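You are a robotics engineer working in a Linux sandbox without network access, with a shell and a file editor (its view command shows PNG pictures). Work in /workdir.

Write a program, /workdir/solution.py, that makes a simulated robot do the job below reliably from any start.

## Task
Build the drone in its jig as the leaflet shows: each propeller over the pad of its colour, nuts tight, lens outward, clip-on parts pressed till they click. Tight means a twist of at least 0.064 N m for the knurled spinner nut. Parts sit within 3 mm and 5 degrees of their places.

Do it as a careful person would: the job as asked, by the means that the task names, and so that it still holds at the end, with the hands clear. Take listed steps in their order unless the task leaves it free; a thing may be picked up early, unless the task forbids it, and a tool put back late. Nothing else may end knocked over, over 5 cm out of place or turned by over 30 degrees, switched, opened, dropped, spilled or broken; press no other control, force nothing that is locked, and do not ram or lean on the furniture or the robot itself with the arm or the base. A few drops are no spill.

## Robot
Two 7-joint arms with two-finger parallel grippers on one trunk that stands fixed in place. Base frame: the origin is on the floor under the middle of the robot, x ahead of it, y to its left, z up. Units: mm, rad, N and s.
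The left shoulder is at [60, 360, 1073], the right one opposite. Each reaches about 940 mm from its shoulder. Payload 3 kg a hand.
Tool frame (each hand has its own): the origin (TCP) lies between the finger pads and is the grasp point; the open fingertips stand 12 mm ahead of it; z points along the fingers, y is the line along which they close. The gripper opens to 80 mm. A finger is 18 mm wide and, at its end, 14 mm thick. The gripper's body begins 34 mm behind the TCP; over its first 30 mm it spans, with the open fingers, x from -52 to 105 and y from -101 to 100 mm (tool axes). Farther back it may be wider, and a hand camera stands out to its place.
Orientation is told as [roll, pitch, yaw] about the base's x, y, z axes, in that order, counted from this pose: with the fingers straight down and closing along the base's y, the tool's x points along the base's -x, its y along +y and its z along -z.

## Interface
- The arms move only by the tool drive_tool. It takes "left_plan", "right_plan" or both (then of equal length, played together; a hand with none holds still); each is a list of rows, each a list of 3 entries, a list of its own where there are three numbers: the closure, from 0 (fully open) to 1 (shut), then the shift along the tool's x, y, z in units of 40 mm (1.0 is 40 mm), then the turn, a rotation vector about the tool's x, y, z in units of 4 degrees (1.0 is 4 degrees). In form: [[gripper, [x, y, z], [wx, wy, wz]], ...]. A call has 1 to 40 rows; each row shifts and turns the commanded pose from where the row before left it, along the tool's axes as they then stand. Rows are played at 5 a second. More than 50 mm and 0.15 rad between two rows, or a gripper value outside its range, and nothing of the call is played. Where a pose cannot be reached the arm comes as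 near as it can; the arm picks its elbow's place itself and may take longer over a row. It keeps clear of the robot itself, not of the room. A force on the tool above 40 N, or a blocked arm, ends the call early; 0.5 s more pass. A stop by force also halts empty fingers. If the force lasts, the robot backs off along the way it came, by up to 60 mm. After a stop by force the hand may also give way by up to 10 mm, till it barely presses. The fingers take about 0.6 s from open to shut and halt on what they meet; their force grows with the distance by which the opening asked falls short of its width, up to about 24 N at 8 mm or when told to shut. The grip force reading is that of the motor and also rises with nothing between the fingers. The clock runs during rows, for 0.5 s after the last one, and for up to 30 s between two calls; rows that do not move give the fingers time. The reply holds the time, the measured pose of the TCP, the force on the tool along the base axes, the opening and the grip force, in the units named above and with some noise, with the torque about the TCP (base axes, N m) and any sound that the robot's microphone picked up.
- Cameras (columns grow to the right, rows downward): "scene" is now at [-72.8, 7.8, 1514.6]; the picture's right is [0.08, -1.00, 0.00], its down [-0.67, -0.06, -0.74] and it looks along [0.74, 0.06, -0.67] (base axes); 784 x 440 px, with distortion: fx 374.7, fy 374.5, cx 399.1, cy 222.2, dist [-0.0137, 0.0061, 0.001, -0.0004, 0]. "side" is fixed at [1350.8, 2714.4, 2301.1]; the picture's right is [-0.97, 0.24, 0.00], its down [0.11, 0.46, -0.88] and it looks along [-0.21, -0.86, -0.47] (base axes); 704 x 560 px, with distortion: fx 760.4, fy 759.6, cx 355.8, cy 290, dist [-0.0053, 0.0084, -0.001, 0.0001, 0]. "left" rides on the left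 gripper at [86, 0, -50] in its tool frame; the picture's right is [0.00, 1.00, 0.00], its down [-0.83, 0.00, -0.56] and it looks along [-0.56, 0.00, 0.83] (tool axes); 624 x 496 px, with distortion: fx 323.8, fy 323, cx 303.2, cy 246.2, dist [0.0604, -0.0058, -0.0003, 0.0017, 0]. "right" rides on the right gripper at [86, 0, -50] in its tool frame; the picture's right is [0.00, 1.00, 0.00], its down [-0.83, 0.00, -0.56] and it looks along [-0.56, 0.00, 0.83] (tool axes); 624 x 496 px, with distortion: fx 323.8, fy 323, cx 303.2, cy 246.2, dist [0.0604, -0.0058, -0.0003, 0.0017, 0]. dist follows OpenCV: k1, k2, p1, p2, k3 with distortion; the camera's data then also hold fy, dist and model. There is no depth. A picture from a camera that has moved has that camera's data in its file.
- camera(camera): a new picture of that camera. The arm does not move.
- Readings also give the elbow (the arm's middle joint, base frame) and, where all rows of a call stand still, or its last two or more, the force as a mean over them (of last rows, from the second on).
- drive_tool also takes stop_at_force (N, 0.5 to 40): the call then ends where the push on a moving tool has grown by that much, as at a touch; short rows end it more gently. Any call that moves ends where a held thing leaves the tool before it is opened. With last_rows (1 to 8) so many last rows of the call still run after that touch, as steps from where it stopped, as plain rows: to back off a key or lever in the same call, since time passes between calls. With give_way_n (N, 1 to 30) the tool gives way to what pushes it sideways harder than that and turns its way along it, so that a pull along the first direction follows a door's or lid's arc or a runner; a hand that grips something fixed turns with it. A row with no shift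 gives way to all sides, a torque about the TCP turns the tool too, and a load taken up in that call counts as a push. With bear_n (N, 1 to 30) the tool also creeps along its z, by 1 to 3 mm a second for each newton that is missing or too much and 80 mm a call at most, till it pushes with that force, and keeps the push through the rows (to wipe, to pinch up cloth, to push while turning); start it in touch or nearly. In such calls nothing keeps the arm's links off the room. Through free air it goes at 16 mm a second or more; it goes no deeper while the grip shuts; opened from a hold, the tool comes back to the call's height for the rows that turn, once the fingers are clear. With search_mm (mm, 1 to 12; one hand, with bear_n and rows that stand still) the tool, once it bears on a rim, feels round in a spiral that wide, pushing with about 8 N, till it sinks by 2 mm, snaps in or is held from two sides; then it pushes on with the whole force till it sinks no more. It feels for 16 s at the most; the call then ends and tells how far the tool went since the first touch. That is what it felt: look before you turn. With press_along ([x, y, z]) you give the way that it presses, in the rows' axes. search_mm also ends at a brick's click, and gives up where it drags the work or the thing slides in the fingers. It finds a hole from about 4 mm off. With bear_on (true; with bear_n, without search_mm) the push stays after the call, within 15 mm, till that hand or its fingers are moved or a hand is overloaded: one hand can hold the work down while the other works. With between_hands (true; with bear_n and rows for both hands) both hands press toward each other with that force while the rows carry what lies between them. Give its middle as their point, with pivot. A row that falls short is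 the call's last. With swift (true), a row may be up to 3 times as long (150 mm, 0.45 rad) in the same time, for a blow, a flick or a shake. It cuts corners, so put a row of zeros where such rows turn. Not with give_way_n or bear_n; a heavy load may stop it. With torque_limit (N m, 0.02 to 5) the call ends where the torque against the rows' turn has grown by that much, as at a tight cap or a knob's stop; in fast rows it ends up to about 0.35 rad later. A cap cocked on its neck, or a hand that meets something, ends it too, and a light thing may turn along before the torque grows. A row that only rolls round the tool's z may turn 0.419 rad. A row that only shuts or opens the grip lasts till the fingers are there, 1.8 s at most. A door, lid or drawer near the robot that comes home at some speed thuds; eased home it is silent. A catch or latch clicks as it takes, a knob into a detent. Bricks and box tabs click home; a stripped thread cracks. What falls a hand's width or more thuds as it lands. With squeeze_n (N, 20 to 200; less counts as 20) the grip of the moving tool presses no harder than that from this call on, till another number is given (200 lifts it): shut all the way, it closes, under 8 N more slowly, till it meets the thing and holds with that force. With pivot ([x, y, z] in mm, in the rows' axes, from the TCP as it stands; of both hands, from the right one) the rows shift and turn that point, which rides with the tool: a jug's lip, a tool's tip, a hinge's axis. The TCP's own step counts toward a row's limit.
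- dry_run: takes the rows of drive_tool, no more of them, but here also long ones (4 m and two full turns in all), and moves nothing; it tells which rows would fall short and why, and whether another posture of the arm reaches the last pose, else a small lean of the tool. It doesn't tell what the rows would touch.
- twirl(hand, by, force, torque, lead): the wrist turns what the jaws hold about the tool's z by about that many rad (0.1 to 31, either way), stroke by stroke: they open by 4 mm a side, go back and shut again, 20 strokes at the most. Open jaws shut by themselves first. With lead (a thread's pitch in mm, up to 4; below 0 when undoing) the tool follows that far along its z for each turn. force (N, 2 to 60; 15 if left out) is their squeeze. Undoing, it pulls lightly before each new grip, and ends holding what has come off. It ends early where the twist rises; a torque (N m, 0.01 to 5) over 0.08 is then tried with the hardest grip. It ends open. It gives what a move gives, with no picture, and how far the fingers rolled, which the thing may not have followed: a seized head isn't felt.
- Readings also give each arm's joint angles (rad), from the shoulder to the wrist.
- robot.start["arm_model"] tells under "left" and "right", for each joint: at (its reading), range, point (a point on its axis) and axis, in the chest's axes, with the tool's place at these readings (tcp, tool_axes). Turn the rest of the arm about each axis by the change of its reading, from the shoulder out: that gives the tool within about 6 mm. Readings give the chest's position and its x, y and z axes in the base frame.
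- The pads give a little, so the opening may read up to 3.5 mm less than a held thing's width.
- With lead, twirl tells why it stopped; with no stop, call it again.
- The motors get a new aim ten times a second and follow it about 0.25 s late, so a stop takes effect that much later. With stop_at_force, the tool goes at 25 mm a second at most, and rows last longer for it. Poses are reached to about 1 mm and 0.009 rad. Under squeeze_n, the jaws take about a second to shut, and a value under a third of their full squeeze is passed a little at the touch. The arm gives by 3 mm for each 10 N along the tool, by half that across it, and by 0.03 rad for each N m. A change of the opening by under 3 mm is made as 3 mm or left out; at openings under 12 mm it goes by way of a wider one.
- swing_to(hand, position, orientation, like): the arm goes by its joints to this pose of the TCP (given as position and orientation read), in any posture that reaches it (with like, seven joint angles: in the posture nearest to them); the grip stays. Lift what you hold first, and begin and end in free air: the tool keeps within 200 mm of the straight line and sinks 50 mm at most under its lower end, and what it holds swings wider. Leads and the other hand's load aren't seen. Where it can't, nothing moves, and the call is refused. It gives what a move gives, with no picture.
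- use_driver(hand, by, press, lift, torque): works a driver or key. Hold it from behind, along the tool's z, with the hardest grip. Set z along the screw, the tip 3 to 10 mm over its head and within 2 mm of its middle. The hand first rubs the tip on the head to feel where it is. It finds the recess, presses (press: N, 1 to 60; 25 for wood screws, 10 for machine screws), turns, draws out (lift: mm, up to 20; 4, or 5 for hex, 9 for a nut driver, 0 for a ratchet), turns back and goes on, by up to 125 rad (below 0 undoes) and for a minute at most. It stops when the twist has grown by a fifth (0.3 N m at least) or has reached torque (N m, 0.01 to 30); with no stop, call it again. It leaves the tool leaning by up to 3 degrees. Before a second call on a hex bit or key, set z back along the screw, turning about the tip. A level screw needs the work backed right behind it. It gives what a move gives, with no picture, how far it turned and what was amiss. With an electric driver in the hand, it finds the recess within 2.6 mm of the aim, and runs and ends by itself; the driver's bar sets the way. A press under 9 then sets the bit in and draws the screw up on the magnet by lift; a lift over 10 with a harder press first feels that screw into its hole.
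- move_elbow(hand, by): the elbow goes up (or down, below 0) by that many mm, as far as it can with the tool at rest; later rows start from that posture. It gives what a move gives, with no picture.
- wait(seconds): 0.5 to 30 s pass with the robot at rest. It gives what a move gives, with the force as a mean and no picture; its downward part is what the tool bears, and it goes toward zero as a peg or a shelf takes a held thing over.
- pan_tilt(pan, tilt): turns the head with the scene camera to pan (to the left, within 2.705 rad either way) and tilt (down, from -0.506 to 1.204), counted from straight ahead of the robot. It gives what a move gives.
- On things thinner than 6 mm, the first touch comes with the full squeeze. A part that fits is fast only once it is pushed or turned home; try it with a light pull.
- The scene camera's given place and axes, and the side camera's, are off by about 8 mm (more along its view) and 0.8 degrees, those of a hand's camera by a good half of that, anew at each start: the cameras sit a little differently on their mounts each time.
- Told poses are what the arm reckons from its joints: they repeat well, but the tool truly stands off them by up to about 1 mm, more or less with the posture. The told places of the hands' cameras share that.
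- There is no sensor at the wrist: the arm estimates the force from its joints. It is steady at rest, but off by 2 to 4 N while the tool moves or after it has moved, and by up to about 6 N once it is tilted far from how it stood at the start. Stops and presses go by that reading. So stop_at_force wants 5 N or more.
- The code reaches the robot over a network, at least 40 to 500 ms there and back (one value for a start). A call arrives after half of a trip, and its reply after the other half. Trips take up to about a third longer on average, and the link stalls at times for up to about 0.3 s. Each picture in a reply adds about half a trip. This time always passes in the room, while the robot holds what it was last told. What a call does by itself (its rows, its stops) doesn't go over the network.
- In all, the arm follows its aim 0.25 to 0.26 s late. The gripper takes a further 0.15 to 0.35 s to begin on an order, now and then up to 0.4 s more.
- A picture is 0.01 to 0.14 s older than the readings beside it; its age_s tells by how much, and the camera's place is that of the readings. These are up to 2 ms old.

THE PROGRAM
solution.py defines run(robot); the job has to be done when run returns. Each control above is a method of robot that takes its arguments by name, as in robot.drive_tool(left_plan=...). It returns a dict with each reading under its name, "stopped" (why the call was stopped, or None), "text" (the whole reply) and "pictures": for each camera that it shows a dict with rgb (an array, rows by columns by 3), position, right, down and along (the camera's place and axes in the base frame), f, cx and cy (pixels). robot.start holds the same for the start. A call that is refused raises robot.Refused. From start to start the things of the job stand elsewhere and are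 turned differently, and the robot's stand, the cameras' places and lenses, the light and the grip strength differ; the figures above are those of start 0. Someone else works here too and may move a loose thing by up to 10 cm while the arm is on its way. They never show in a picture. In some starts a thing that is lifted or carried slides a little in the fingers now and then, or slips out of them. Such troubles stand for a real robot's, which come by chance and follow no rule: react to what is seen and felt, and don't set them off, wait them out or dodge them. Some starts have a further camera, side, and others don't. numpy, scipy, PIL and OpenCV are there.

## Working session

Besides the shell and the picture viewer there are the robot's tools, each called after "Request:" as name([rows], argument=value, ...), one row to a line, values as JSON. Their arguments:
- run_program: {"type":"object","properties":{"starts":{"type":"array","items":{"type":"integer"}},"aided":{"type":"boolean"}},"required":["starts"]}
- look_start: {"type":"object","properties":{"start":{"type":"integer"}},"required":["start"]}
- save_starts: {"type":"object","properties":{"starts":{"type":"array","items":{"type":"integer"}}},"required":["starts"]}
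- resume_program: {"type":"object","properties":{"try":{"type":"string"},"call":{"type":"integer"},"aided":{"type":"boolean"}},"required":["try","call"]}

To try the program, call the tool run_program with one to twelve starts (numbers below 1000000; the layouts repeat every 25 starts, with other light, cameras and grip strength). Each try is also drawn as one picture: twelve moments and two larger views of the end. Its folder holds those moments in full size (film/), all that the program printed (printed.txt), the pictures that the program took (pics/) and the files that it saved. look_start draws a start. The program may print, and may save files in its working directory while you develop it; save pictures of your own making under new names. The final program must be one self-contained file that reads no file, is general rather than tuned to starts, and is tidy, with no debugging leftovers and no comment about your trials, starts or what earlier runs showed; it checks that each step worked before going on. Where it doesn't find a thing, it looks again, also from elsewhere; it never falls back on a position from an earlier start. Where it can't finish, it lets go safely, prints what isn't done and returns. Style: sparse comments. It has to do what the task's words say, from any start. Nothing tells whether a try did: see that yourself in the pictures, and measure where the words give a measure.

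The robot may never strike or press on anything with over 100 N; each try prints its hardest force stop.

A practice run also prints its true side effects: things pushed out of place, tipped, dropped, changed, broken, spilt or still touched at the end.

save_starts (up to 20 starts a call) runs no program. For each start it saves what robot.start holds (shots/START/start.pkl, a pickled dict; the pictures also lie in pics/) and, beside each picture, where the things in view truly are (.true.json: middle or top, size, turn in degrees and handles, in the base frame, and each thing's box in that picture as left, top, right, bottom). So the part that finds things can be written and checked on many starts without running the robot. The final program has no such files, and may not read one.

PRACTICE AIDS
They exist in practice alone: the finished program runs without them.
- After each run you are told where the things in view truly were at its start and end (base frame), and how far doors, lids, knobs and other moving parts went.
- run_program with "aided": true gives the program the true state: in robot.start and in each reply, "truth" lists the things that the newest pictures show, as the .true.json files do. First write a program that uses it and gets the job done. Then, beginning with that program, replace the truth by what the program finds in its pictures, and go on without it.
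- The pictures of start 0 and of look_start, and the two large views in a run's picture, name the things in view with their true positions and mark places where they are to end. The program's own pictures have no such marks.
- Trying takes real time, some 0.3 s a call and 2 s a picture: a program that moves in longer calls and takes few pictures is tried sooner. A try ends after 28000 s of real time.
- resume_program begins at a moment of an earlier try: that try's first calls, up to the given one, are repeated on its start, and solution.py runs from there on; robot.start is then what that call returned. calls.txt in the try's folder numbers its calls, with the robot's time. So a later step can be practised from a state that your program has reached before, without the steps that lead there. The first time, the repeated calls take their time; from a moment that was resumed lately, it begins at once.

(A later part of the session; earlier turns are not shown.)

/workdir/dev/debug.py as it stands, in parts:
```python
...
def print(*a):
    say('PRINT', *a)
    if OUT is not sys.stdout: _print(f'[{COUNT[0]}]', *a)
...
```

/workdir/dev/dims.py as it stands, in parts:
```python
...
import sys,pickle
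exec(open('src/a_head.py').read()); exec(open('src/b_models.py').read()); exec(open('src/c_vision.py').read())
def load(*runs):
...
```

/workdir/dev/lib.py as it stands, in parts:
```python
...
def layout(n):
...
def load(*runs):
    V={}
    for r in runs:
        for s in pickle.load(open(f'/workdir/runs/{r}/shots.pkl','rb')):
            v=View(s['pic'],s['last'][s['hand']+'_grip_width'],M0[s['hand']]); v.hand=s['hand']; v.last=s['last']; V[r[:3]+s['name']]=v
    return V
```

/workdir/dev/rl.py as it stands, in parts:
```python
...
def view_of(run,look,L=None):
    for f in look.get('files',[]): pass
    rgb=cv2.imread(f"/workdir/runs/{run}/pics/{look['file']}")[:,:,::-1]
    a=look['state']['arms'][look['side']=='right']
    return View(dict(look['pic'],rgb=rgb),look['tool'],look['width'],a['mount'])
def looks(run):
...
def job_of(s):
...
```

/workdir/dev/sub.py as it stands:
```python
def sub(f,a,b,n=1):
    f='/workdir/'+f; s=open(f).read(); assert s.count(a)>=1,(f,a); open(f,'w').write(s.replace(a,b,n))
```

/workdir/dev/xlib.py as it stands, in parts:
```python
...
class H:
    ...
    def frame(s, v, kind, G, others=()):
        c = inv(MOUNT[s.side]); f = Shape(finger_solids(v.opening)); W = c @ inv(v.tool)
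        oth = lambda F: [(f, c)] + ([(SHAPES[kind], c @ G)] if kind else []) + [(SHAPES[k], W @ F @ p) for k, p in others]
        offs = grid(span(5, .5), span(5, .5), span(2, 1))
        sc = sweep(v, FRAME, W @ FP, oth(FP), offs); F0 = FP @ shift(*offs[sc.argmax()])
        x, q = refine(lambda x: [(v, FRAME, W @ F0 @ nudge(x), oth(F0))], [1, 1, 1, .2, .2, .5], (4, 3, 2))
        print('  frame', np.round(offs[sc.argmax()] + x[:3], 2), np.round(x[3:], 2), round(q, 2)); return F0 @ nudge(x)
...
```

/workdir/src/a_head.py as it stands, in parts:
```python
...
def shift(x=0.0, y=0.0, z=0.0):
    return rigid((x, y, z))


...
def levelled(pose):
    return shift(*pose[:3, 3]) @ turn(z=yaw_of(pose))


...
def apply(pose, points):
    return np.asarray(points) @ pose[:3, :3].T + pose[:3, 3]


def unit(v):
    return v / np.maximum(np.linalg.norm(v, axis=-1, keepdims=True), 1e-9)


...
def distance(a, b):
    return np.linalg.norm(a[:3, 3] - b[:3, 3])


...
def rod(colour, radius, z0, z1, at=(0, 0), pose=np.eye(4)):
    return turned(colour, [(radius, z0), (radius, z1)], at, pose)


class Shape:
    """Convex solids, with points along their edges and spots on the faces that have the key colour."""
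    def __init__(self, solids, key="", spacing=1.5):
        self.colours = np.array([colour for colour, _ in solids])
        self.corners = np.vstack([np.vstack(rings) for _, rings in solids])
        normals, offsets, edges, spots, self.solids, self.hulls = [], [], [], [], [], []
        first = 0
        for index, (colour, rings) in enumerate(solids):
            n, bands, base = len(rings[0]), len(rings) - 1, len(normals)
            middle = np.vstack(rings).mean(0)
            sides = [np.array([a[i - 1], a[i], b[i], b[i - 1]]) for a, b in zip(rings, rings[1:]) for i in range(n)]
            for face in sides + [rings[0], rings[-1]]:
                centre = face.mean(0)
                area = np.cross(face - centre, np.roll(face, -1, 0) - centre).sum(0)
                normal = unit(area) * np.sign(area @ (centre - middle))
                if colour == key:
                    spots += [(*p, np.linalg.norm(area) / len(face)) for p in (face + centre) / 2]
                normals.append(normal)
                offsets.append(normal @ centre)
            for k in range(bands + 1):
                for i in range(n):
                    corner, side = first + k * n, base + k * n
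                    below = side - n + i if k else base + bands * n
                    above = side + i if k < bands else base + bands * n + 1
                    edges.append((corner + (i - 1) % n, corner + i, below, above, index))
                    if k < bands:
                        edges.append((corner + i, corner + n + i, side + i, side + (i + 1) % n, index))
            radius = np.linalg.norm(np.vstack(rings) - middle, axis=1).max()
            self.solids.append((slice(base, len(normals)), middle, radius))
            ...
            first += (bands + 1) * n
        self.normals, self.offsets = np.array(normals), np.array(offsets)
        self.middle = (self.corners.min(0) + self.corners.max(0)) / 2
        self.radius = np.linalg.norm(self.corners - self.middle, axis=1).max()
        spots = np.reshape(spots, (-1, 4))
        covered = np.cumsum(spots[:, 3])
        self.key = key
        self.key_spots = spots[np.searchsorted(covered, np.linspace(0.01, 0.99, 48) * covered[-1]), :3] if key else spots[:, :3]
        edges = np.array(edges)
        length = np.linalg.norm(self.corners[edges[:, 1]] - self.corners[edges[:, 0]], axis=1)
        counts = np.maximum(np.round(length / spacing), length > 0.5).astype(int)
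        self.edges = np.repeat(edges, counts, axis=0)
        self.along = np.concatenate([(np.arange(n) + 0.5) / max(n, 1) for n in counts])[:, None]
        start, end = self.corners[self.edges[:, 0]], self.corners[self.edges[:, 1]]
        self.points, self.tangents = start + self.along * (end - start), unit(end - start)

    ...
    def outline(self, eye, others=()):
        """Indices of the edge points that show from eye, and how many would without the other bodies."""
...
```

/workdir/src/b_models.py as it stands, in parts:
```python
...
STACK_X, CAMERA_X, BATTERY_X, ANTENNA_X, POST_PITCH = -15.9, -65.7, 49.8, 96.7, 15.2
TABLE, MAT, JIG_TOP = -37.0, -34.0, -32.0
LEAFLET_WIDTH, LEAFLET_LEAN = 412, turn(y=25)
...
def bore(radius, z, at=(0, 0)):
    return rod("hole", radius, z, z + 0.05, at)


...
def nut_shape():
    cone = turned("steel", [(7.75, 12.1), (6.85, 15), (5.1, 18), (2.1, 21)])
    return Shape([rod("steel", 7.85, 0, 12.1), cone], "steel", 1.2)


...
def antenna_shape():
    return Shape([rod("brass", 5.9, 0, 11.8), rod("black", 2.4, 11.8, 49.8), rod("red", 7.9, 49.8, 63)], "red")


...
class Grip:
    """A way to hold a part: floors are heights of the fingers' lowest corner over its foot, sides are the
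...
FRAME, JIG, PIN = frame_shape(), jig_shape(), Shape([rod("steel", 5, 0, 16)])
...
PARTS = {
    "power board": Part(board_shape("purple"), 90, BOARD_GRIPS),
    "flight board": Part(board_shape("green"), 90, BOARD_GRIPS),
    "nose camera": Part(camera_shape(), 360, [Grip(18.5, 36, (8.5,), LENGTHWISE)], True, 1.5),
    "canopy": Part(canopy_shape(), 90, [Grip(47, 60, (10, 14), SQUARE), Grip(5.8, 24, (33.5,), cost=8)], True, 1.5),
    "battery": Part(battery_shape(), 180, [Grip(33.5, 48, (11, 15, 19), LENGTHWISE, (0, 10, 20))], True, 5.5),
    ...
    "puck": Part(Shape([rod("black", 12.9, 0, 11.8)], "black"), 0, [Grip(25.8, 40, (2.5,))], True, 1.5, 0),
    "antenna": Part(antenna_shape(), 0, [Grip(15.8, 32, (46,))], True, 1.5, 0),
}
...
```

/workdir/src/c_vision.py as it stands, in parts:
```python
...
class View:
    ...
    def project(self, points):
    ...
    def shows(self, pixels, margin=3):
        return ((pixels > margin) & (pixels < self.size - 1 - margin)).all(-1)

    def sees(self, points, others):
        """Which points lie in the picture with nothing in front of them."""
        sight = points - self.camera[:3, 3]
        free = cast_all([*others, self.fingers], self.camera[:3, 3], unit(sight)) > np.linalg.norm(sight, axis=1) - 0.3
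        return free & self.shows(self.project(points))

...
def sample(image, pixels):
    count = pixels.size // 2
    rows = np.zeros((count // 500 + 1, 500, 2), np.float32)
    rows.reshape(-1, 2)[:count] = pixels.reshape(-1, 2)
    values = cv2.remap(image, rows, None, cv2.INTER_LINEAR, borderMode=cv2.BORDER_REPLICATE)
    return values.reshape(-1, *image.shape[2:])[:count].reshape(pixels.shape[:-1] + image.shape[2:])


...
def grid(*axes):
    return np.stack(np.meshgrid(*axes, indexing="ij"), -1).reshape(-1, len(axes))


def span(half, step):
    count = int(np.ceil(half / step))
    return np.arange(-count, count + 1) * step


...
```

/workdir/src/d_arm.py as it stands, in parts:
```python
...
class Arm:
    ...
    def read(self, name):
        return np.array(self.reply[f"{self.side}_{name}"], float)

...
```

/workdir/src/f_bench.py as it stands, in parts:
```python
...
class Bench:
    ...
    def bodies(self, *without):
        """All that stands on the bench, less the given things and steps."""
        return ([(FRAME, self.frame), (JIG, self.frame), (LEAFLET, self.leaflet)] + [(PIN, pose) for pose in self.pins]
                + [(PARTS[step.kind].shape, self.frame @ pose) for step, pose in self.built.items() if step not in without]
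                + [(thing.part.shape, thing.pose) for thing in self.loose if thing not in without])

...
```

View /workdir/v/a.png

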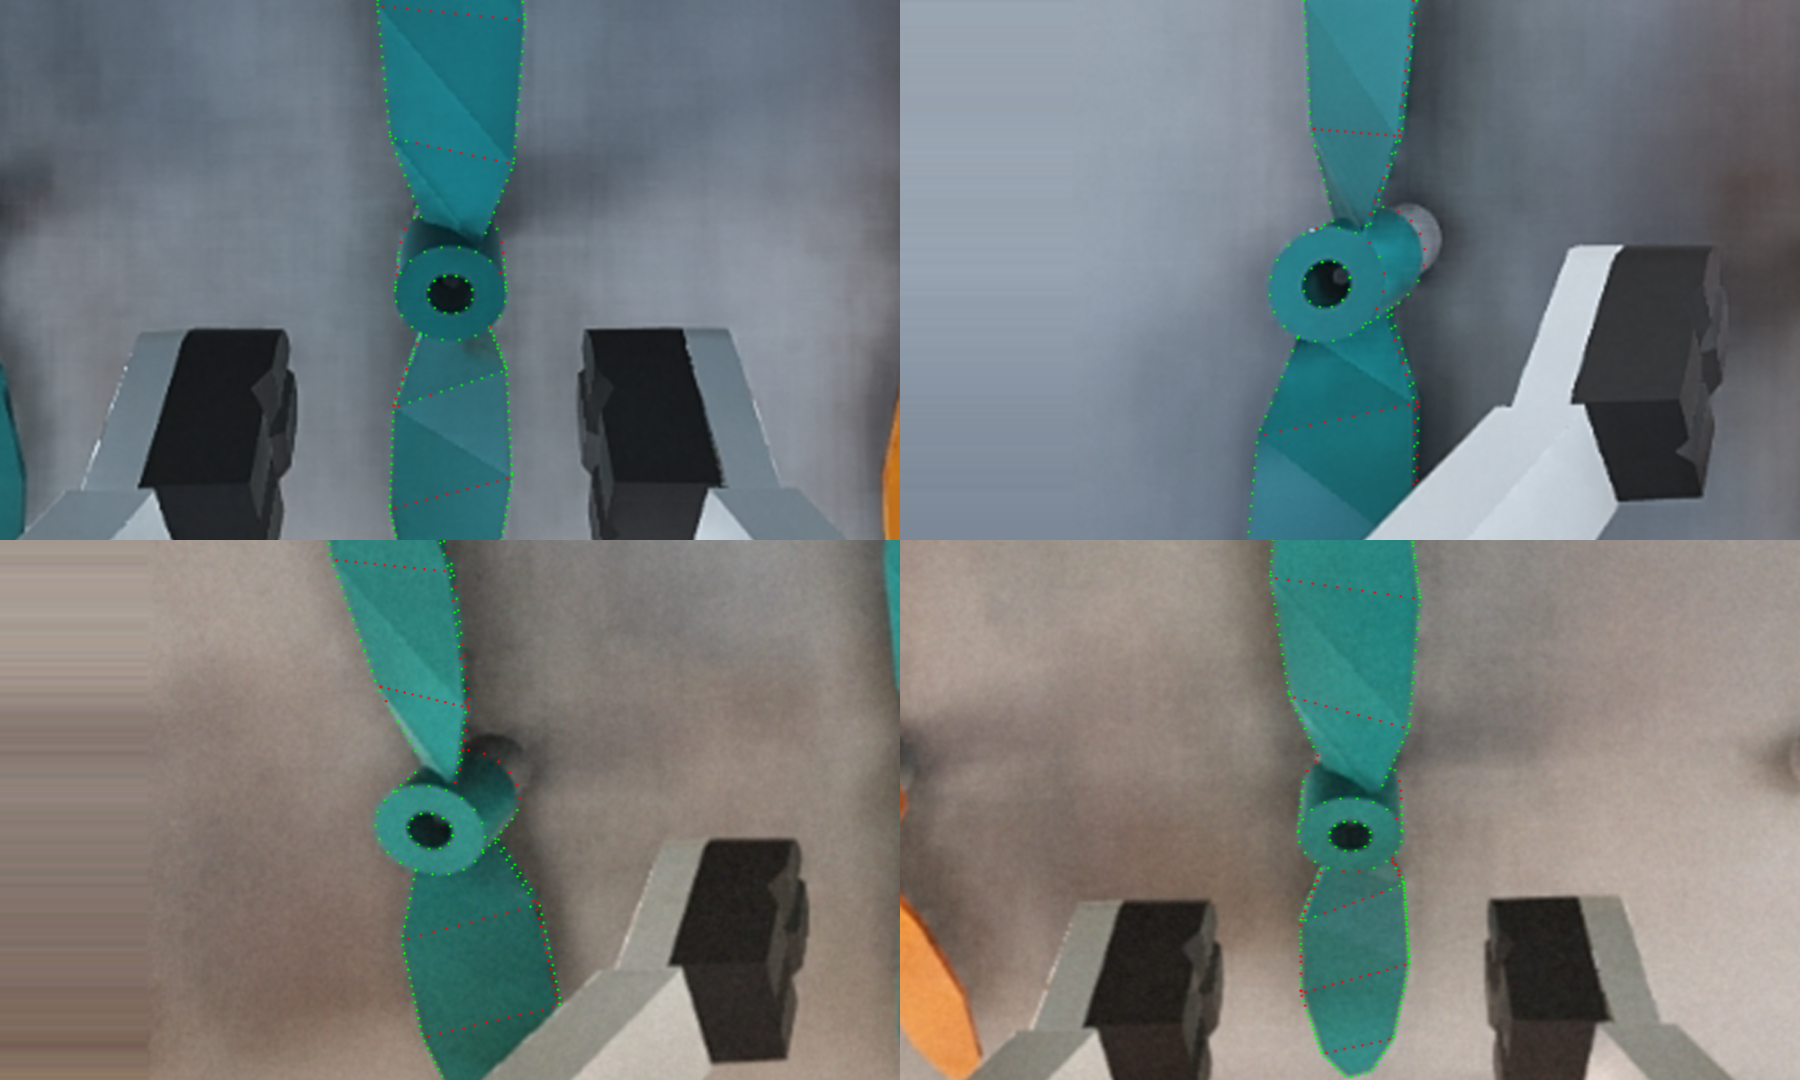

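```bash
cd /workdir; python3 - <<'EOF'
exec(open('dev/sub.py').read())
f='src/a_head.py'
sub(f,"normals, offsets, edges, spots, self.solids, self.hulls = [], [], [], [], [], []","normals, offsets, faces, edges, spots, self.solids, self.hulls = [], [], [], [], [], [], []")
sub(f,"""                offsets.append(normal @ centre)
""","""                offsets.append(normal @ centre)
                faces.append((*centre, np.linalg.norm(area)))
""")
sub(f,"""        edges = np.array(edges)
""","""        joined = (cdist(faces, faces) < 1e-6).sum(1) > 1
        edges = np.array([edge for edge in edges if not joined[list(edge[2:4])].any()])
""")
f='src/b_models.py'
sub(f,"""    return Shape([rod("brass", 5.9, 0, 11.8), rod("black", 2.4, 11.8, 49.8), rod("red", 7.9, 49.8, 63)], "red")""",
"""    return Shape([rod("brass", 5.9, 0, 12.8), bore(3.4, 12.8), rod("black", 2.4, 12.8, 50), rod("red", 7.85, 50, 65.7)], "red")""")
sub(f,"TABLE, MAT, JIG_TOP = -37.0, -34.0, -32.0","TABLE, MAT, JIG_TOP = -39.3, -33.6, -32.0")
sub(f,"[Grip(15.8, 32, (46,))]","[Grip(15.7, 32, (48,))]")
EOF
cat > dev/t13.py <<'EOF'
exec(open('/workdir/dev/dims2.py').read())
# nut crops: far (survey) and near (take)
ims=[]
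for k in range(8):
    run=f'018_start{k}'; N=[p for kk,p in layout(k) if kk=='nut']; L=looks(run); row=[]
    for why,maxd,sc in (('look_at',300,5),('take',150,2.5)):
        got=0
        for l in L:
            if l['state']['frame'] is None or l['why']!=why or l['call']<25 or got>=3 or l['side']!='left': continue
            j=job_of(l['state'])
            if any('nut' in s.name for s in j.built) : break
            v=view_of(run,l)
            for p in N:
                if got<3 and distance(v.camera,p)<maxd and v.shows(v.project(apply(p,[0,0,10.])),25) and v.sees(apply(p,[[0,0,10.]]),[]).all():
                    im=cv2.resize(np.clip(v.rgb[:,:,::-1],0,255).astype(np.uint8),None,fx=sc,fy=sc,interpolation=cv2.INTER_CUBIC); c=v.project(apply(p,[0,0,10.]))*sc
                    row.append(cv2.getRectSubPix(im,(230,230),(float(c[0]),float(c[1])))); got+=1
        row+=[np.zeros((230,230,3),np.uint8)]*(3-got)
    ims.append(np.vstack(row))
cv2.imwrite('v/a.png',np.hstack(ims))
EOF
OMP_NUM_THREADS=1 python3 dev/t13.py
```

```text
(no output)
```

View /workdir/v/a.png

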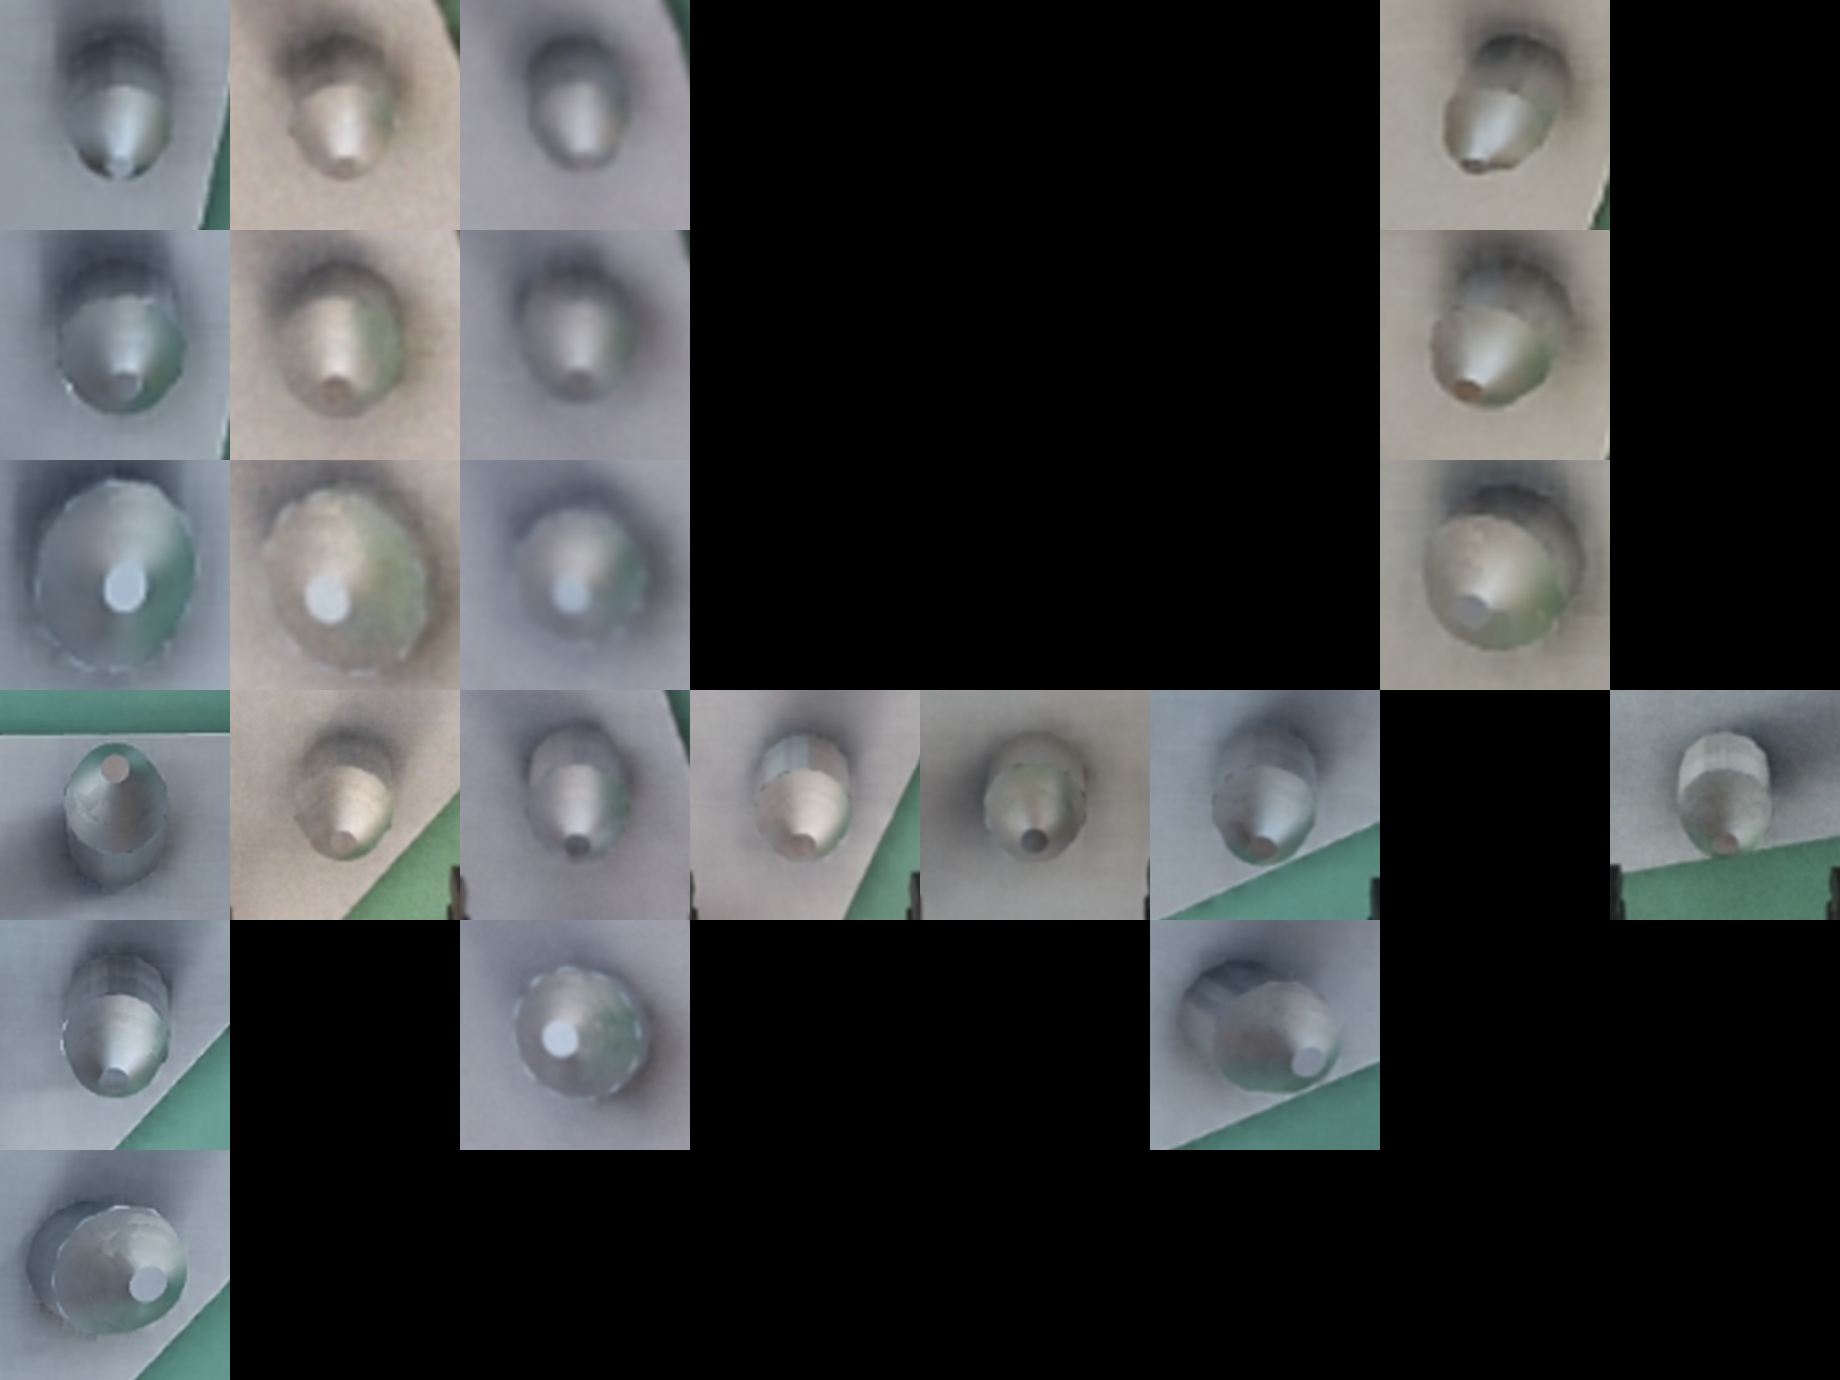

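```bash
cd /workdir; cat > dev/h1.py <<'EOF'
# collects test pictures: survey looks (all kinds) and near looks of nuts
exec(open('/workdir/dev/rl.py').read())
out=[]
for run in [f'017_start{k}' for k in range(6)]+[f'018_start{k}' for k in range(8)]:
    k=int(run[-1]); T=layout(k)
    for l in looks(run):
        s=l['state']
        if s['frame'] is None or l['call']<20: continue
        if l['why'] not in ('look_at','take','gauge','tighten'): continue
        out.append((run,l))
pickle.dump(out,open('/tmp/h1.pkl','wb'))
print(len(out),collections.Counter((r,l['why']) for r,l in out if l['why']=='look_at'))
for r,l in out:
    if l['why']=='look_at' and r in('018_start0','018_start2','018_start3'): print(r,l['call'],l['side'],l['tool'][:3,3],len(l['state']['built']),len(l['state']['loose']))
EOF
OMP_NUM_THREADS=1 python3 dev/h1.py; grep -h -B1 -A1 "GONE" runs/018_start?/log.txt | cut -c1-200 | head -70
```

```text
685 Counter({('018_start6', 'look_at'): 105, ('018_start5', 'look_at'): 55, ('018_start4', 'look_at'): 49, ('017_start1', 'look_at'): 29, ('018_start3', 'look_at'): 28, ('018_start2', 'look_at'): 18, ('017_start3', 'look_at'): 12, ('018_start0', 'look_at'): 9, ('017_start2', 'look_at'): 8, ('018_start1', 'look_at'): 7, ('018_start7', 'look_at'): 6, ('017_start0', 'look_at'): 5, ('017_start4', 'look_at'): 5, ('017_start5', 'look_at'): 5})
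018_start0 20 left [792.6  65.8 931.5] 0 0
018_start0 22 left [725.  345.3 901.9] 0 0
018_start0 24 left [852.9 338.2 906.7] 0 5
018_start0 27 right [ 731.  -201.6  897.8] 0 7
018_start0 29 right [ 840.4 -201.2  905.6] 0 13
018_start0 288 left [679.5 300.1 902.9] 11 7
018_start0 290 left [729.  328.8 900.8] 11 7
018_start0 292 left [639.1 233.8 901. ] 11 7
018_start0 294 left [635.4 460.5 900.7] 11 7
018_start2 20 left [792.7  63.4 926.5] 0 0
018_start2 22 left [725.1 342.7 896.3] 0 0
018_start2 24 left [855.4 336.9 900.8] 0 4
018_start2 27 right [ 729.3 -205.4  898.1] 0 5
018_start2 29 right [ 838.4 -205.   905.9] 0 11
018_start2 308 left [821.2 287.3 900.9] 13 5
018_start2 310 left [854.  318.2 901.2] 13 5
018_start2 312 left [813.6 195.4 895.9] 13 5
018_start2 314 left [726.5 327.2 896.1] 13 5
018_start2 316 left [914.1 392.6 901.1] 13 5
018_start2 322 left [879.9 397.8 903.7] 13 5
018_start2 324 left [915.8 385.4 901.3] 13 5
018_start2 326 left [853.6 336.7 901. ] 13 5
018_start2 328 left [804.5 503.3 896.4] 13 5
018_start2 330 left [724.5 343.1 896.3] 13 5
018_start2 336 left [825.  406.5 901. ] 13 5
018_start2 342 left [877.1 399.6 904.1] 13 5
018_start2 348 left [878.5 400.  903.1] 13 5
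018_start3 20 left [789.5  66.8 918.8] 0 0
018_start3 22 left [719.6 346.7 889.7] 0 0
018_start3 24 left [850.8 339.7 894.6] 0 5
018_start3 27 right [ 731.6 -202.7  898.1] 0 6
018_start3 29 right [ 841.1 -202.7  906.5] 0 12
018_start3 372 left [735.  178.5 889.3] 16 2
018_start3 374 left [768.1 274.6 889.3] 16 2
018_start3 376 left [813.3 216.6 890. ] 16 2
018_start3 378 left [632.8 236.4 889.6] 16 2
018_start3 380 left [642.7  50.6 890.1] 16 2
018_start3 382 left [723.3 331.6 889.7] 16 2
018_start3 384 left [853.  332.5 894.7] 16 2
018_start3 390 left [821.3 396.9 889. ] 16 2
018_start3 392 left [850.1 340.1 894.8] 16 2
018_start3 394 left [799.2 504.9 889.4] 16 2
018_start3 396 left [719.3 346.7 889.3] 16 2
018_start3 402 left [853.4 395.6 897. ] 16 2
018_start3 404 left [853.1 331.3 894.2] 16 2
018_start3 406 left [913.7 397.1 894.9] 16 2
018_start3 408 left [812.8 476.3 890. ] 16 2
018_start3 414 left [727.3 290.6 889.1] 16 2
018_start3 416 left [756.7 254.7 889.5] 16 2
018_start3 418 left [666.6 370.6 889.4] 16 2
018_start3 420 left [817.  369.8 889.3] 16 2
018_start3 426 left [747.5 388.4 889.3] 16 2
018_start3 428 left [718.5 346.8 889.8] 16 2
018_start3 430 left [808.6 491.6 889.5] 16 2
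018_start3 432 left [852.7 331.5 894.6] 16 2
[ 272    386]   follow orange propeller [626.36 394.33 755.55] [-0.02  0.61 -0.21  0.   -0.    0.2 ] 0.51 
[ 272    386]   follow nut [630.53 298.35 747.88] [-5.4   5.28 -0.02 -0.    0.   -0.01] 0.04 GONE
[ 276    391]   took w 13.0 grip 23.9
--
[ 291    496]   follow orange propeller [602.03 400.51 756.07] [-0.75 -0.44 -0.27  0.    0.   -0.  ] 0.57 
[ 291    496]   follow nut [624.06 305.16 748.94] [-4.28 -5.09  0.03  0.    0.   -0.02] 0.05 GONE
[ 295    502]   took w 13.1 grip 29.0
--
[ 305    514]   follow nut [866.41 296.45 747.9 ] [-1.91 -5.1  -0.01  0.    0.   -0.01] 0.22 
[ 305    514]   follow nut [795.9  296.58 747.94] [ 5.05  0.51 -0.02  0.   -0.   -0.03] 0.12 GONE
[ 305    514] PRINT the nut is not where it was.
--
[ 319    537]   follow nut [864.51 291.35 747.89] [ 1.99  3.4   0.08  0.   -0.   -0.01] 0.36 
[ 319    537]   follow nut [871.6  395.21 748.22] [ 4.39 -0.71 -0.03  0.    0.    0.  ] 0.06 GONE
[ 319    537] PRINT the nut is not where it was.
--
[ 330    554]  take nut left cost 9.7 w15.7 [799.85 397.57 748.24] az20 t15 W618 b24 r-153 s11 -> az-10 t15 W683 b41 r-174 s2
[ 333    559]   follow nut [799.85 397.57 748.24] [ 2.92  2.66 -0.01 -0.    0.   -0.03] 0.1 GONE
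[ 333    559] PRINT the nut is not where it was.
--
[ 336    564]  take nut left cost 9.6 w15.7 [869.22 396.62 748.28] az10 t15 W684 b36 r-170 s3 -> az-10 t15 W683 b41 r-174 s2
[ 339    568]   follow nut [869.22 396.62 748.28] [ 4.83 -0.48  0.01  0.   -0.    0.  ] 0.06 GONE
[ 339    568] PRINT the nut is not where it was.
--
[ 342    573]  take nut left cost 9.6 w15.7 [870.22 396.84 748.28] az10 t15 W685 b36 r-170 s3 -> az-10 t15 W683 b41 r-174 s2
[ 345    577]   follow nut [870.22 396.84 748.28] [ 3.22  0.42 -0.02 -0.    0.    0.01] 0.03 GONE
[ 345    577] PRINT the nut is not where it was.
--
[ 348    582]  take nut left cost 9.6 w15.7 [870.73 396.71 748.34] az10 t15 W685 b36 r-170 s3 -> az-10 t15 W683 b41 r-174 s2
[ 351    586]   follow nut [870.73 396.71 748.34] [ 2.31  1.04 -0.04 -0.    0.    0.  ] 0.06 GONE
[ 351    586] PRINT the nut is not where it was.
--
[ 384    573]  take nut left cost 8.1 w15.7 [781.74 377.64 748.  ] az10 t0 W642 b44 r-171 s0 -> az-10 t0 W570 b40 r-172 s0
[ 387    577]   follow nut [781.74 377.64 748.  ] [ 4.17  5.21 -0.03 -0.    0.   -0.03] 0.08 GONE
[ 387    577] PRINT the nut is not where it was.
--
[ 396    590]  take nut left cost 8.9 w15.7 [846.27 391.77 748.03] az10 t8 W681 b43 r-171 s2 -> az-10 t8 W543 b28 r-170 s2
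[ 399    594]   follow nut [846.27 391.77 748.03] [ 6.46 -1.42  0.06  0.   -0.    0.04] 0.08 GONE
[ 399    594] PRINT the nut is not where it was.
--
[ 408    606]  take nut left cost 8.7 w15.7 [739.12 247.2  748.02] az100 t0 W609 b39 r-71 s0 -> az-10 t0 W570 b40 r-172 s0
[ 411    612]   follow nut [739.12 247.2  748.02] [-5.62 -1.05 -0.   -0.    0.   -0.01] 0.03 GONE
[ 411    612] PRINT the nut is not where it was.
--
[ 420    624]  take nut left cost 8.1 w15.7 [707.72 368.93 748.01] az10 t0 W569 b34 r-171 s0 -> az-10 t0 W570 b40 r-172 s0
[ 423    630]   follow nut [707.72 368.93 748.01] [ 7.72  5.44 -0.09 -0.    0.    0.06] 0.07 GONE
[ 423    630] PRINT the nut is not where it was.
--
[ 432    642]  take nut left cost 8.6 w15.7 [720.88 242.09 747.96] az80 t0 W592 b37 r-90 s0 -> az-10 t0 W570 b40 r-172 s0
[ 435    647]   follow nut [720.88 242.09 747.96] [-2.35  5.69 -0.09 -0.    0.   -0.03] 0.11 GONE
[ 435    647] PRINT the nut is not where it was.
--
[ 305    469]   follow nut [684.32 234.26 748.16] [-0.61 -2.63 -0.02  0.    0.    0.01] 0.19 
[ 305    469]   follow nut [754.36 238.07 748.04] [-3.94 -2.25 -0.01  0.   -0.    0.  ] 0.11 GONE
[ 309    475]   took w 15.2 grip 31.0
--
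[ 449    846]  take nut left cost 10.4 w15.7 [517.05 439.95 747.65] az110 t15 W413 b25 r-44 s38 -> az-10 t15 W687 b41 r-175 s2
[ 452    852]   follow nut [517.05 439.95 747.65] [ 1.73  4.12 -0.02 -0.   -0.    0.01] 0.03 GONE
[ 452    852] PRINT the nut is not where it was.
--
[ 467    874]  take nut left cost 9.7 w15.7 [819.58 345.15 747.63] az10 t15 W635 b26 r-163 s7 -> az-10 t15 W687 b41 r-175 s2
[ 470    879]   follow nut [819.58 345.15 747.63] [ 6.18 -1.12 -0.02  0.    0.    0.01] 0.07 GONE
[ 470    879] PRINT the nut is not where it was.
--
[ 479    890]  take nut left cost 9.9 w15.7 [756.98 339.48 747.72] az40 t15 W588 b25 r-117 s24 -> az-10 t15 W687 b41 r-175 s2
[ 482    894]   follow nut [756.98 339.48 747.72] [ 0.92  5.71 -0.06  0.    0.    0.01] 0.08 GONE
[ 482    894] PRINT the nut is not where it was.
--
[ 491    907]  take nut left cost 10.4 w15.7 [533.4  441.17 747.74] az110 t15 W428 b26 r-46 s35 -> az-10 t15 W687 b41 r-175 s2
[ 494    912]   follow nut [533.4  441.17 747.74] [-1.45 -4.85 -0.02 -0.   -0.   -0.01] 0.02 GONE
```

```bash
cd /workdir; python3 - <<'EOF'
exec(open('dev/sub.py').read())
f='src/b_models.py'
sub(f,"""    return Shape([rod("steel", 7.85, 0, 12.1), cone], "steel", 1.2)""","""    return Shape([rod("steel", 7.85, 0, 12.1), cone, rod("tip", 2.1, 21, 21.05)], "steel", 1.0)""")
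EOF
cat > dev/h2.py <<'EOF'
exec(open('/workdir/dev/rl.py').read())
D=pickle.load(open('/tmp/h1.pkl','rb'))
NUT=PARTS['nut'].shape
cases=[]; cnt=collections.Counter()
for run,l in D:
    if l['side']!='left' or l['why'] not in('look_at','take'): continue
    j=job_of(l['state']); k=int(run[-1]); N=[p for kk,p in layout(k) if kk=='nut']
    gone=[any(distance(pin,p)<12 for pin in j.pins) for p in N]
    nb=sum('nut' in s.name for s in j.built)
    if sum(gone)!=nb and nb>0: continue
    if run=='018_start3' and l['call']>360: continue
    v=view_of(run,l)
    N=[shift(-.5,-.7,j.frame[2,3]+MAT-p[2,3])@levelled(p) for p,g in zip(N,gone) if not g]
    B=[b for b in j.bodies() if b[0] is not NUT or b[1][2,3]>j.frame[2,3]]
    vis=[p for p in N if distance(v.camera,p)<300 and v.outline(NUT,p,[b for b in B if b[0] is not PIN])[2]>.85]
    key=(run,l['why'])
    if vis and cnt[key]<7:
        cnt[key]+=1; cases.append(dict(run=run,l=l,N=N,vis=vis))
print(len(cases),sum(len(c['vis']) for c in cases))
pickle.dump(cases,open('/tmp/h2.pkl','wb'))
EOF
OMP_NUM_THREADS=1 python3 dev/h2.py
cat > dev/h3.py <<'EOF'
exec(open('/workdir/dev/rl.py').read())
cases=pickle.load(open('/tmp/h2.pkl','rb')); NUT=PARTS['nut'].shape
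def tensor(v,b,k,s):
    key=(b,k,s)
    if key not in v.maps:
        im=cv2.GaussianBlur(v.rgb,(0,0),b)
        if k: im=im-cv2.GaussianBlur(v.rgb,(0,0),b*k)
        gy,gx=np.gradient(im*b,axis=(0,1)); T=np.dstack([(a*c).sum(2) for a,c in((gx,gx),(gx,gy),(gy,gy))])
        if s: T=cv2.GaussianBlur(T,(0,0),s)
        v.maps[key]=T
    return v.maps[key]
def feats(v,pose,offsets,T):
    points,tangents,shown=v.outline(NUT,pose,[])
    if len(points)<8: return None
    points,ahead=apply(pose,points),apply(pose,points+.1*tangents)
    tx,ty=unit(v.project(ahead)-v.project(points)).T
    px=v.project(points+offsets[:,None]); out=[]
    for t in T:
        xx,xy,yy=np.moveaxis(sample(t,px),-1,0); along=xx*tx*tx+2*xy*tx*ty+yy*ty*ty; out.append((xx+yy,along))
    return out
TS=[(1.6,0,0),(1.0,0,0),(1.0,2.5,0),(1.0,2.5,1.0),(.7,2.5,1.0),(1.4,2,1.0),(1.0,1.6,1.0)]
MS={'sat6':lambda tr,al,n:(lambda a:a/(a+6))(np.sqrt(np.maximum(tr-3*al,0))),
    'sat2':lambda tr,al,n:(lambda a:a/(a+2))(np.sqrt(np.maximum(tr-3*al,0))),
    'satn':lambda tr,al,n:(lambda a:a/(a+2*np.sqrt(n)))(np.sqrt(np.maximum(tr-3*al,0))),
    'ori2':lambda tr,al,n:(tr-2*al)/(tr+2*n),'ori6':lambda tr,al,n:(tr-2*al)/(tr+6*n),'ori3_4':lambda tr,al,n:np.maximum(tr-3*al,0)/(tr+4*n)}
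R=collections.defaultdict(list)
off=grid(span(30,.8),span(30,.8),[0]); r=np.linalg.norm(off,axis=1)
for ci,c in enumerate(cases[::2]):
    v=view_of(c['run'],c['l']); T=[tensor(v,*t) for t in TS]; ns=[np.median(t[...,0]+t[...,2]) for t in T]
    for p in c['vis'][:2]:
        F=feats(v,p,off,T)
        for t,(tr,al),n in zip(TS,F,ns):
            for m,f in MS.items():
                s=f(tr,al,n).mean(1); R[t,m].append((s[r<2.2].max(),s[r>3].max(),s[r>12].max(),distance(v.camera,p),*off[np.where(r<2.2,s,-1).argmax()][:2]))
for k,x in R.items():
    x=np.array(x); q=x[:,0]/x[:,1]
    print(k,len(x),'wrong',(q<1).sum(),'ratio p5,p25,50',np.percentile(q,[5,25,50]),'true p2,10,50',np.percentile(x[:,0],[2,10,50]),'far p50,90,98',np.percentile(x[:,2],[50,90,98]))
pickle.dump(dict(R),open('/tmp/h3.pkl','wb'))
EOF
time OMP_NUM_THREADS=1 python3 dev/h3.py
```

```text
97 207
((1.6, 0, 0), 'sat6') 84 wrong 35 ratio p5,p25,50 [0.72 0.94 1.03] true p2,10,50 [0.36 0.45 0.52] far p50,90,98 [0.41 0.54 0.62]
((1.6, 0, 0), 'sat2') 84 wrong 30 ratio p5,p25,50 [0.72 0.96 1.03] true p2,10,50 [0.47 0.56 0.66] far p50,90,98 [0.53 0.67 0.76]
((1.6, 0, 0), 'satn') 84 wrong 34 ratio p5,p25,50 [0.72 0.96 1.03] true p2,10,50 [0.41 0.53 0.62] far p50,90,98 [0.49 0.64 0.67]
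((1.6, 0, 0), 'ori2') 84 wrong 25 ratio p5,p25,50 [0.52 0.98 1.08] true p2,10,50 [0.29 0.43 0.56] far p50,90,98 [0.4  0.57 0.64]
((1.6, 0, 0), 'ori6') 84 wrong 23 ratio p5,p25,50 [0.53 0.98 1.09] true p2,10,50 [0.27 0.41 0.54] far p50,90,98 [0.37 0.55 0.6 ]
((1.6, 0, 0), 'ori3_4') 84 wrong 31 ratio p5,p25,50 [0.73 0.95 1.06] true p2,10,50 [0.33 0.44 0.55] far p50,90,98 [0.42 0.53 0.59]
((1.0, 0, 0), 'sat6') 84 wrong 24 ratio p5,p25,50 [0.85 0.99 1.1 ] true p2,10,50 [0.39 0.44 0.5 ] far p50,90,98 [0.35 0.47 0.52]
((1.0, 0, 0), 'sat2') 84 wrong 21 ratio p5,p25,50 [0.86 1.   1.08] true p2,10,50 [0.53 0.58 0.66] far p50,90,98 [0.48 0.62 0.68]
((1.0, 0, 0), 'satn') 84 wrong 24 ratio p5,p25,50 [0.87 1.   1.08] true p2,10,50 [0.5  0.54 0.64] far p50,90,98 [0.48 0.6  0.64]
((1.0, 0, 0), 'ori2') 84 wrong 16 ratio p5,p25,50 [0.72 1.06 1.16] true p2,10,50 [0.38 0.48 0.59] far p50,90,98 [0.38 0.54 0.6 ]
((1.0, 0, 0), 'ori6') 84 wrong 15 ratio p5,p25,50 [0.78 1.07 1.17] true p2,10,50 [0.36 0.47 0.58] far p50,90,98 [0.35 0.51 0.55]
((1.0, 0, 0), 'ori3_4') 84 wrong 22 ratio p5,p25,50 [0.82 1.   1.12] true p2,10,50 [0.4  0.48 0.57] far p50,90,98 [0.41 0.51 0.56]
((1.0, 2.5, 0), 'sat6') 84 wrong 6 ratio p5,p25,50 [0.96 1.2  1.33] true p2,10,50 [0.3  0.34 0.41] far p50,90,98 [0.22 0.29 0.38]
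((1.0, 2.5, 0), 'sat2') 84 wrong 4 ratio p5,p25,50 [1.01 1.16 1.25] true p2,10,50 [0.47 0.5  0.57] far p50,90,98 [0.33 0.41 0.54]
((1.0, 2.5, 0), 'satn') 84 wrong 4 ratio p5,p25,50 [1.02 1.15 1.22] true p2,10,50 [0.49 0.53 0.61] far p50,90,98 [0.35 0.45 0.56]
((1.0, 2.5, 0), 'ori2') 84 wrong 5 ratio p5,p25,50 [0.99 1.22 1.3 ] true p2,10,50 [0.46 0.5  0.59] far p50,90,98 [0.28 0.4  0.52]
((1.0, 2.5, 0), 'ori6') 84 wrong 5 ratio p5,p25,50 [0.97 1.26 1.36] true p2,10,50 [0.43 0.46 0.56] far p50,90,98 [0.25 0.37 0.48]
((1.0, 2.5, 0), 'ori3_4') 84 wrong 3 ratio p5,p25,50 [1.01 1.19 1.3 ] true p2,10,50 [0.44 0.47 0.54] far p50,90,98 [0.28 0.39 0.46]
((1.0, 2.5, 1.0), 'sat6') 84 wrong 8 ratio p5,p25,50 [0.89 1.09 1.2 ] true p2,10,50 [0.26 0.3  0.36] far p50,90,98 [0.21 0.28 0.4 ]
((1.0, 2.5, 1.0), 'sat2') 84 wrong 8 ratio p5,p25,50 [0.97 1.06 1.16] true p2,10,50 [0.44 0.48 0.54] far p50,90,98 [0.32 0.39 0.55]
((1.0, 2.5, 1.0), 'satn') 84 wrong 7 ratio p5,p25,50 [0.98 1.06 1.13] true p2,10,50 [0.45 0.48 0.58] far p50,90,98 [0.32 0.44 0.56]
((1.0, 2.5, 1.0), 'ori2') 84 wrong 5 ratio p5,p25,50 [0.99 1.1  1.17] true p2,10,50 [0.41 0.46 0.55] far p50,90,98 [0.26 0.36 0.53]
((1.0, 2.5, 1.0), 'ori6') 84 wrong 7 ratio p5,p25,50 [0.99 1.12 1.19] true p2,10,50 [0.38 0.42 0.52] far p50,90,98 [0.23 0.33 0.5 ]
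((1.0, 2.5, 1.0), 'ori3_4') 84 wrong 7 ratio p5,p25,50 [0.93 1.07 1.18] true p2,10,50 [0.34 0.37 0.46] far p50,90,98 [0.24 0.34 0.45]
((0.7, 2.5, 1.0), 'sat6') 84 wrong 7 ratio p5,p25,50 [0.91 1.11 1.29] true p2,10,50 [0.19 0.24 0.29] far p50,90,98 [0.16 0.24 0.33]
((0.7, 2.5, 1.0), 'sat2') 84 wrong 4 ratio p5,p25,50 [1.01 1.12 1.22] true p2,10,50 [0.36 0.42 0.48] far p50,90,98 [0.26 0.34 0.48]
((0.7, 2.5, 1.0), 'satn') 84 wrong 4 ratio p5,p25,50 [1.01 1.11 1.2 ] true p2,10,50 [0.39 0.43 0.56] far p50,90,98 [0.28 0.39 0.52]
((0.7, 2.5, 1.0), 'ori2') 84 wrong 3 ratio p5,p25,50 [1.02 1.12 1.22] true p2,10,50 [0.41 0.45 0.54] far p50,90,98 [0.23 0.33 0.48]
((0.7, 2.5, 1.0), 'ori6') 84 wrong 3 ratio p5,p25,50 [1.02 1.15 1.26] true p2,10,50 [0.35 0.38 0.5 ] far p50,90,98 [0.2  0.31 0.45]
((0.7, 2.5, 1.0), 'ori3_4') 84 wrong 6 ratio p5,p25,50 [0.99 1.13 1.23] true p2,10,50 [0.29 0.34 0.43] far p50,90,98 [0.2 0.3 0.4]
((1.4, 2, 1.0), 'sat6') 84 wrong 14 ratio p5,p25,50 [0.86 1.04 1.14] true p2,10,50 [0.27 0.31 0.37] far p50,90,98 [0.23 0.29 0.41]
((1.4, 2, 1.0), 'sat2') 84 wrong 17 ratio p5,p25,50 [0.93 1.02 1.1 ] true p2,10,50 [0.43 0.48 0.55] far p50,90,98 [0.35 0.41 0.56]
((1.4, 2, 1.0), 'satn') 84 wrong 17 ratio p5,p25,50 [0.95 1.02 1.09] true p2,10,50 [0.46 0.5  0.6 ] far p50,90,98 [0.36 0.46 0.6 ]
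((1.4, 2, 1.0), 'ori2') 84 wrong 12 ratio p5,p25,50 [0.97 1.05 1.12] true p2,10,50 [0.4  0.46 0.55] far p50,90,98 [0.27 0.38 0.55]
((1.4, 2, 1.0), 'ori6') 84 wrong 9 ratio p5,p25,50 [0.97 1.06 1.14] true p2,10,50 [0.37 0.43 0.52] far p50,90,98 [0.25 0.35 0.53]
((1.4, 2, 1.0), 'ori3_4') 84 wrong 16 ratio p5,p25,50 [0.94 1.03 1.12] true p2,10,50 [0.34 0.39 0.47] far p50,90,98 [0.27 0.36 0.49]
((1.0, 1.6, 1.0), 'sat6') 84 wrong 9 ratio p5,p25,50 [0.84 1.1  1.25] true p2,10,50 [0.16 0.2  0.25] far p50,90,98 [0.14 0.22 0.3 ]
((1.0, 1.6, 1.0), 'sat2') 84 wrong 6 ratio p5,p25,50 [0.98 1.1  1.21] true p2,10,50 [0.33 0.38 0.43] far p50,90,98 [0.24 0.32 0.46]
((1.0, 1.6, 1.0), 'satn') 84 wrong 6 ratio p5,p25,50 [0.99 1.09 1.17] true p2,10,50 [0.41 0.45 0.57] far p50,90,98 [0.3  0.4  0.53]
((1.0, 1.6, 1.0), 'ori2') 84 wrong 5 ratio p5,p25,50 [1.   1.12 1.18] true p2,10,50 [0.41 0.45 0.54] far p50,90,98 [0.23 0.34 0.5 ]
((1.0, 1.6, 1.0), 'ori6') 84 wrong 5 ratio p5,p25,50 [1.   1.14 1.23] true p2,10,50 [0.36 0.39 0.51] far p50,90,98 [0.22 0.32 0.46]
((1.0, 1.6, 1.0), 'ori3_4') 84 wrong 5 ratio p5,p25,50 [0.97 1.12 1.21] true p2,10,50 [0.31 0.35 0.43] far p50,90,98 [0.22 0.31 0.41]
real	0m18.627s
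user	0m19.117s
sys	0m0.548s
```

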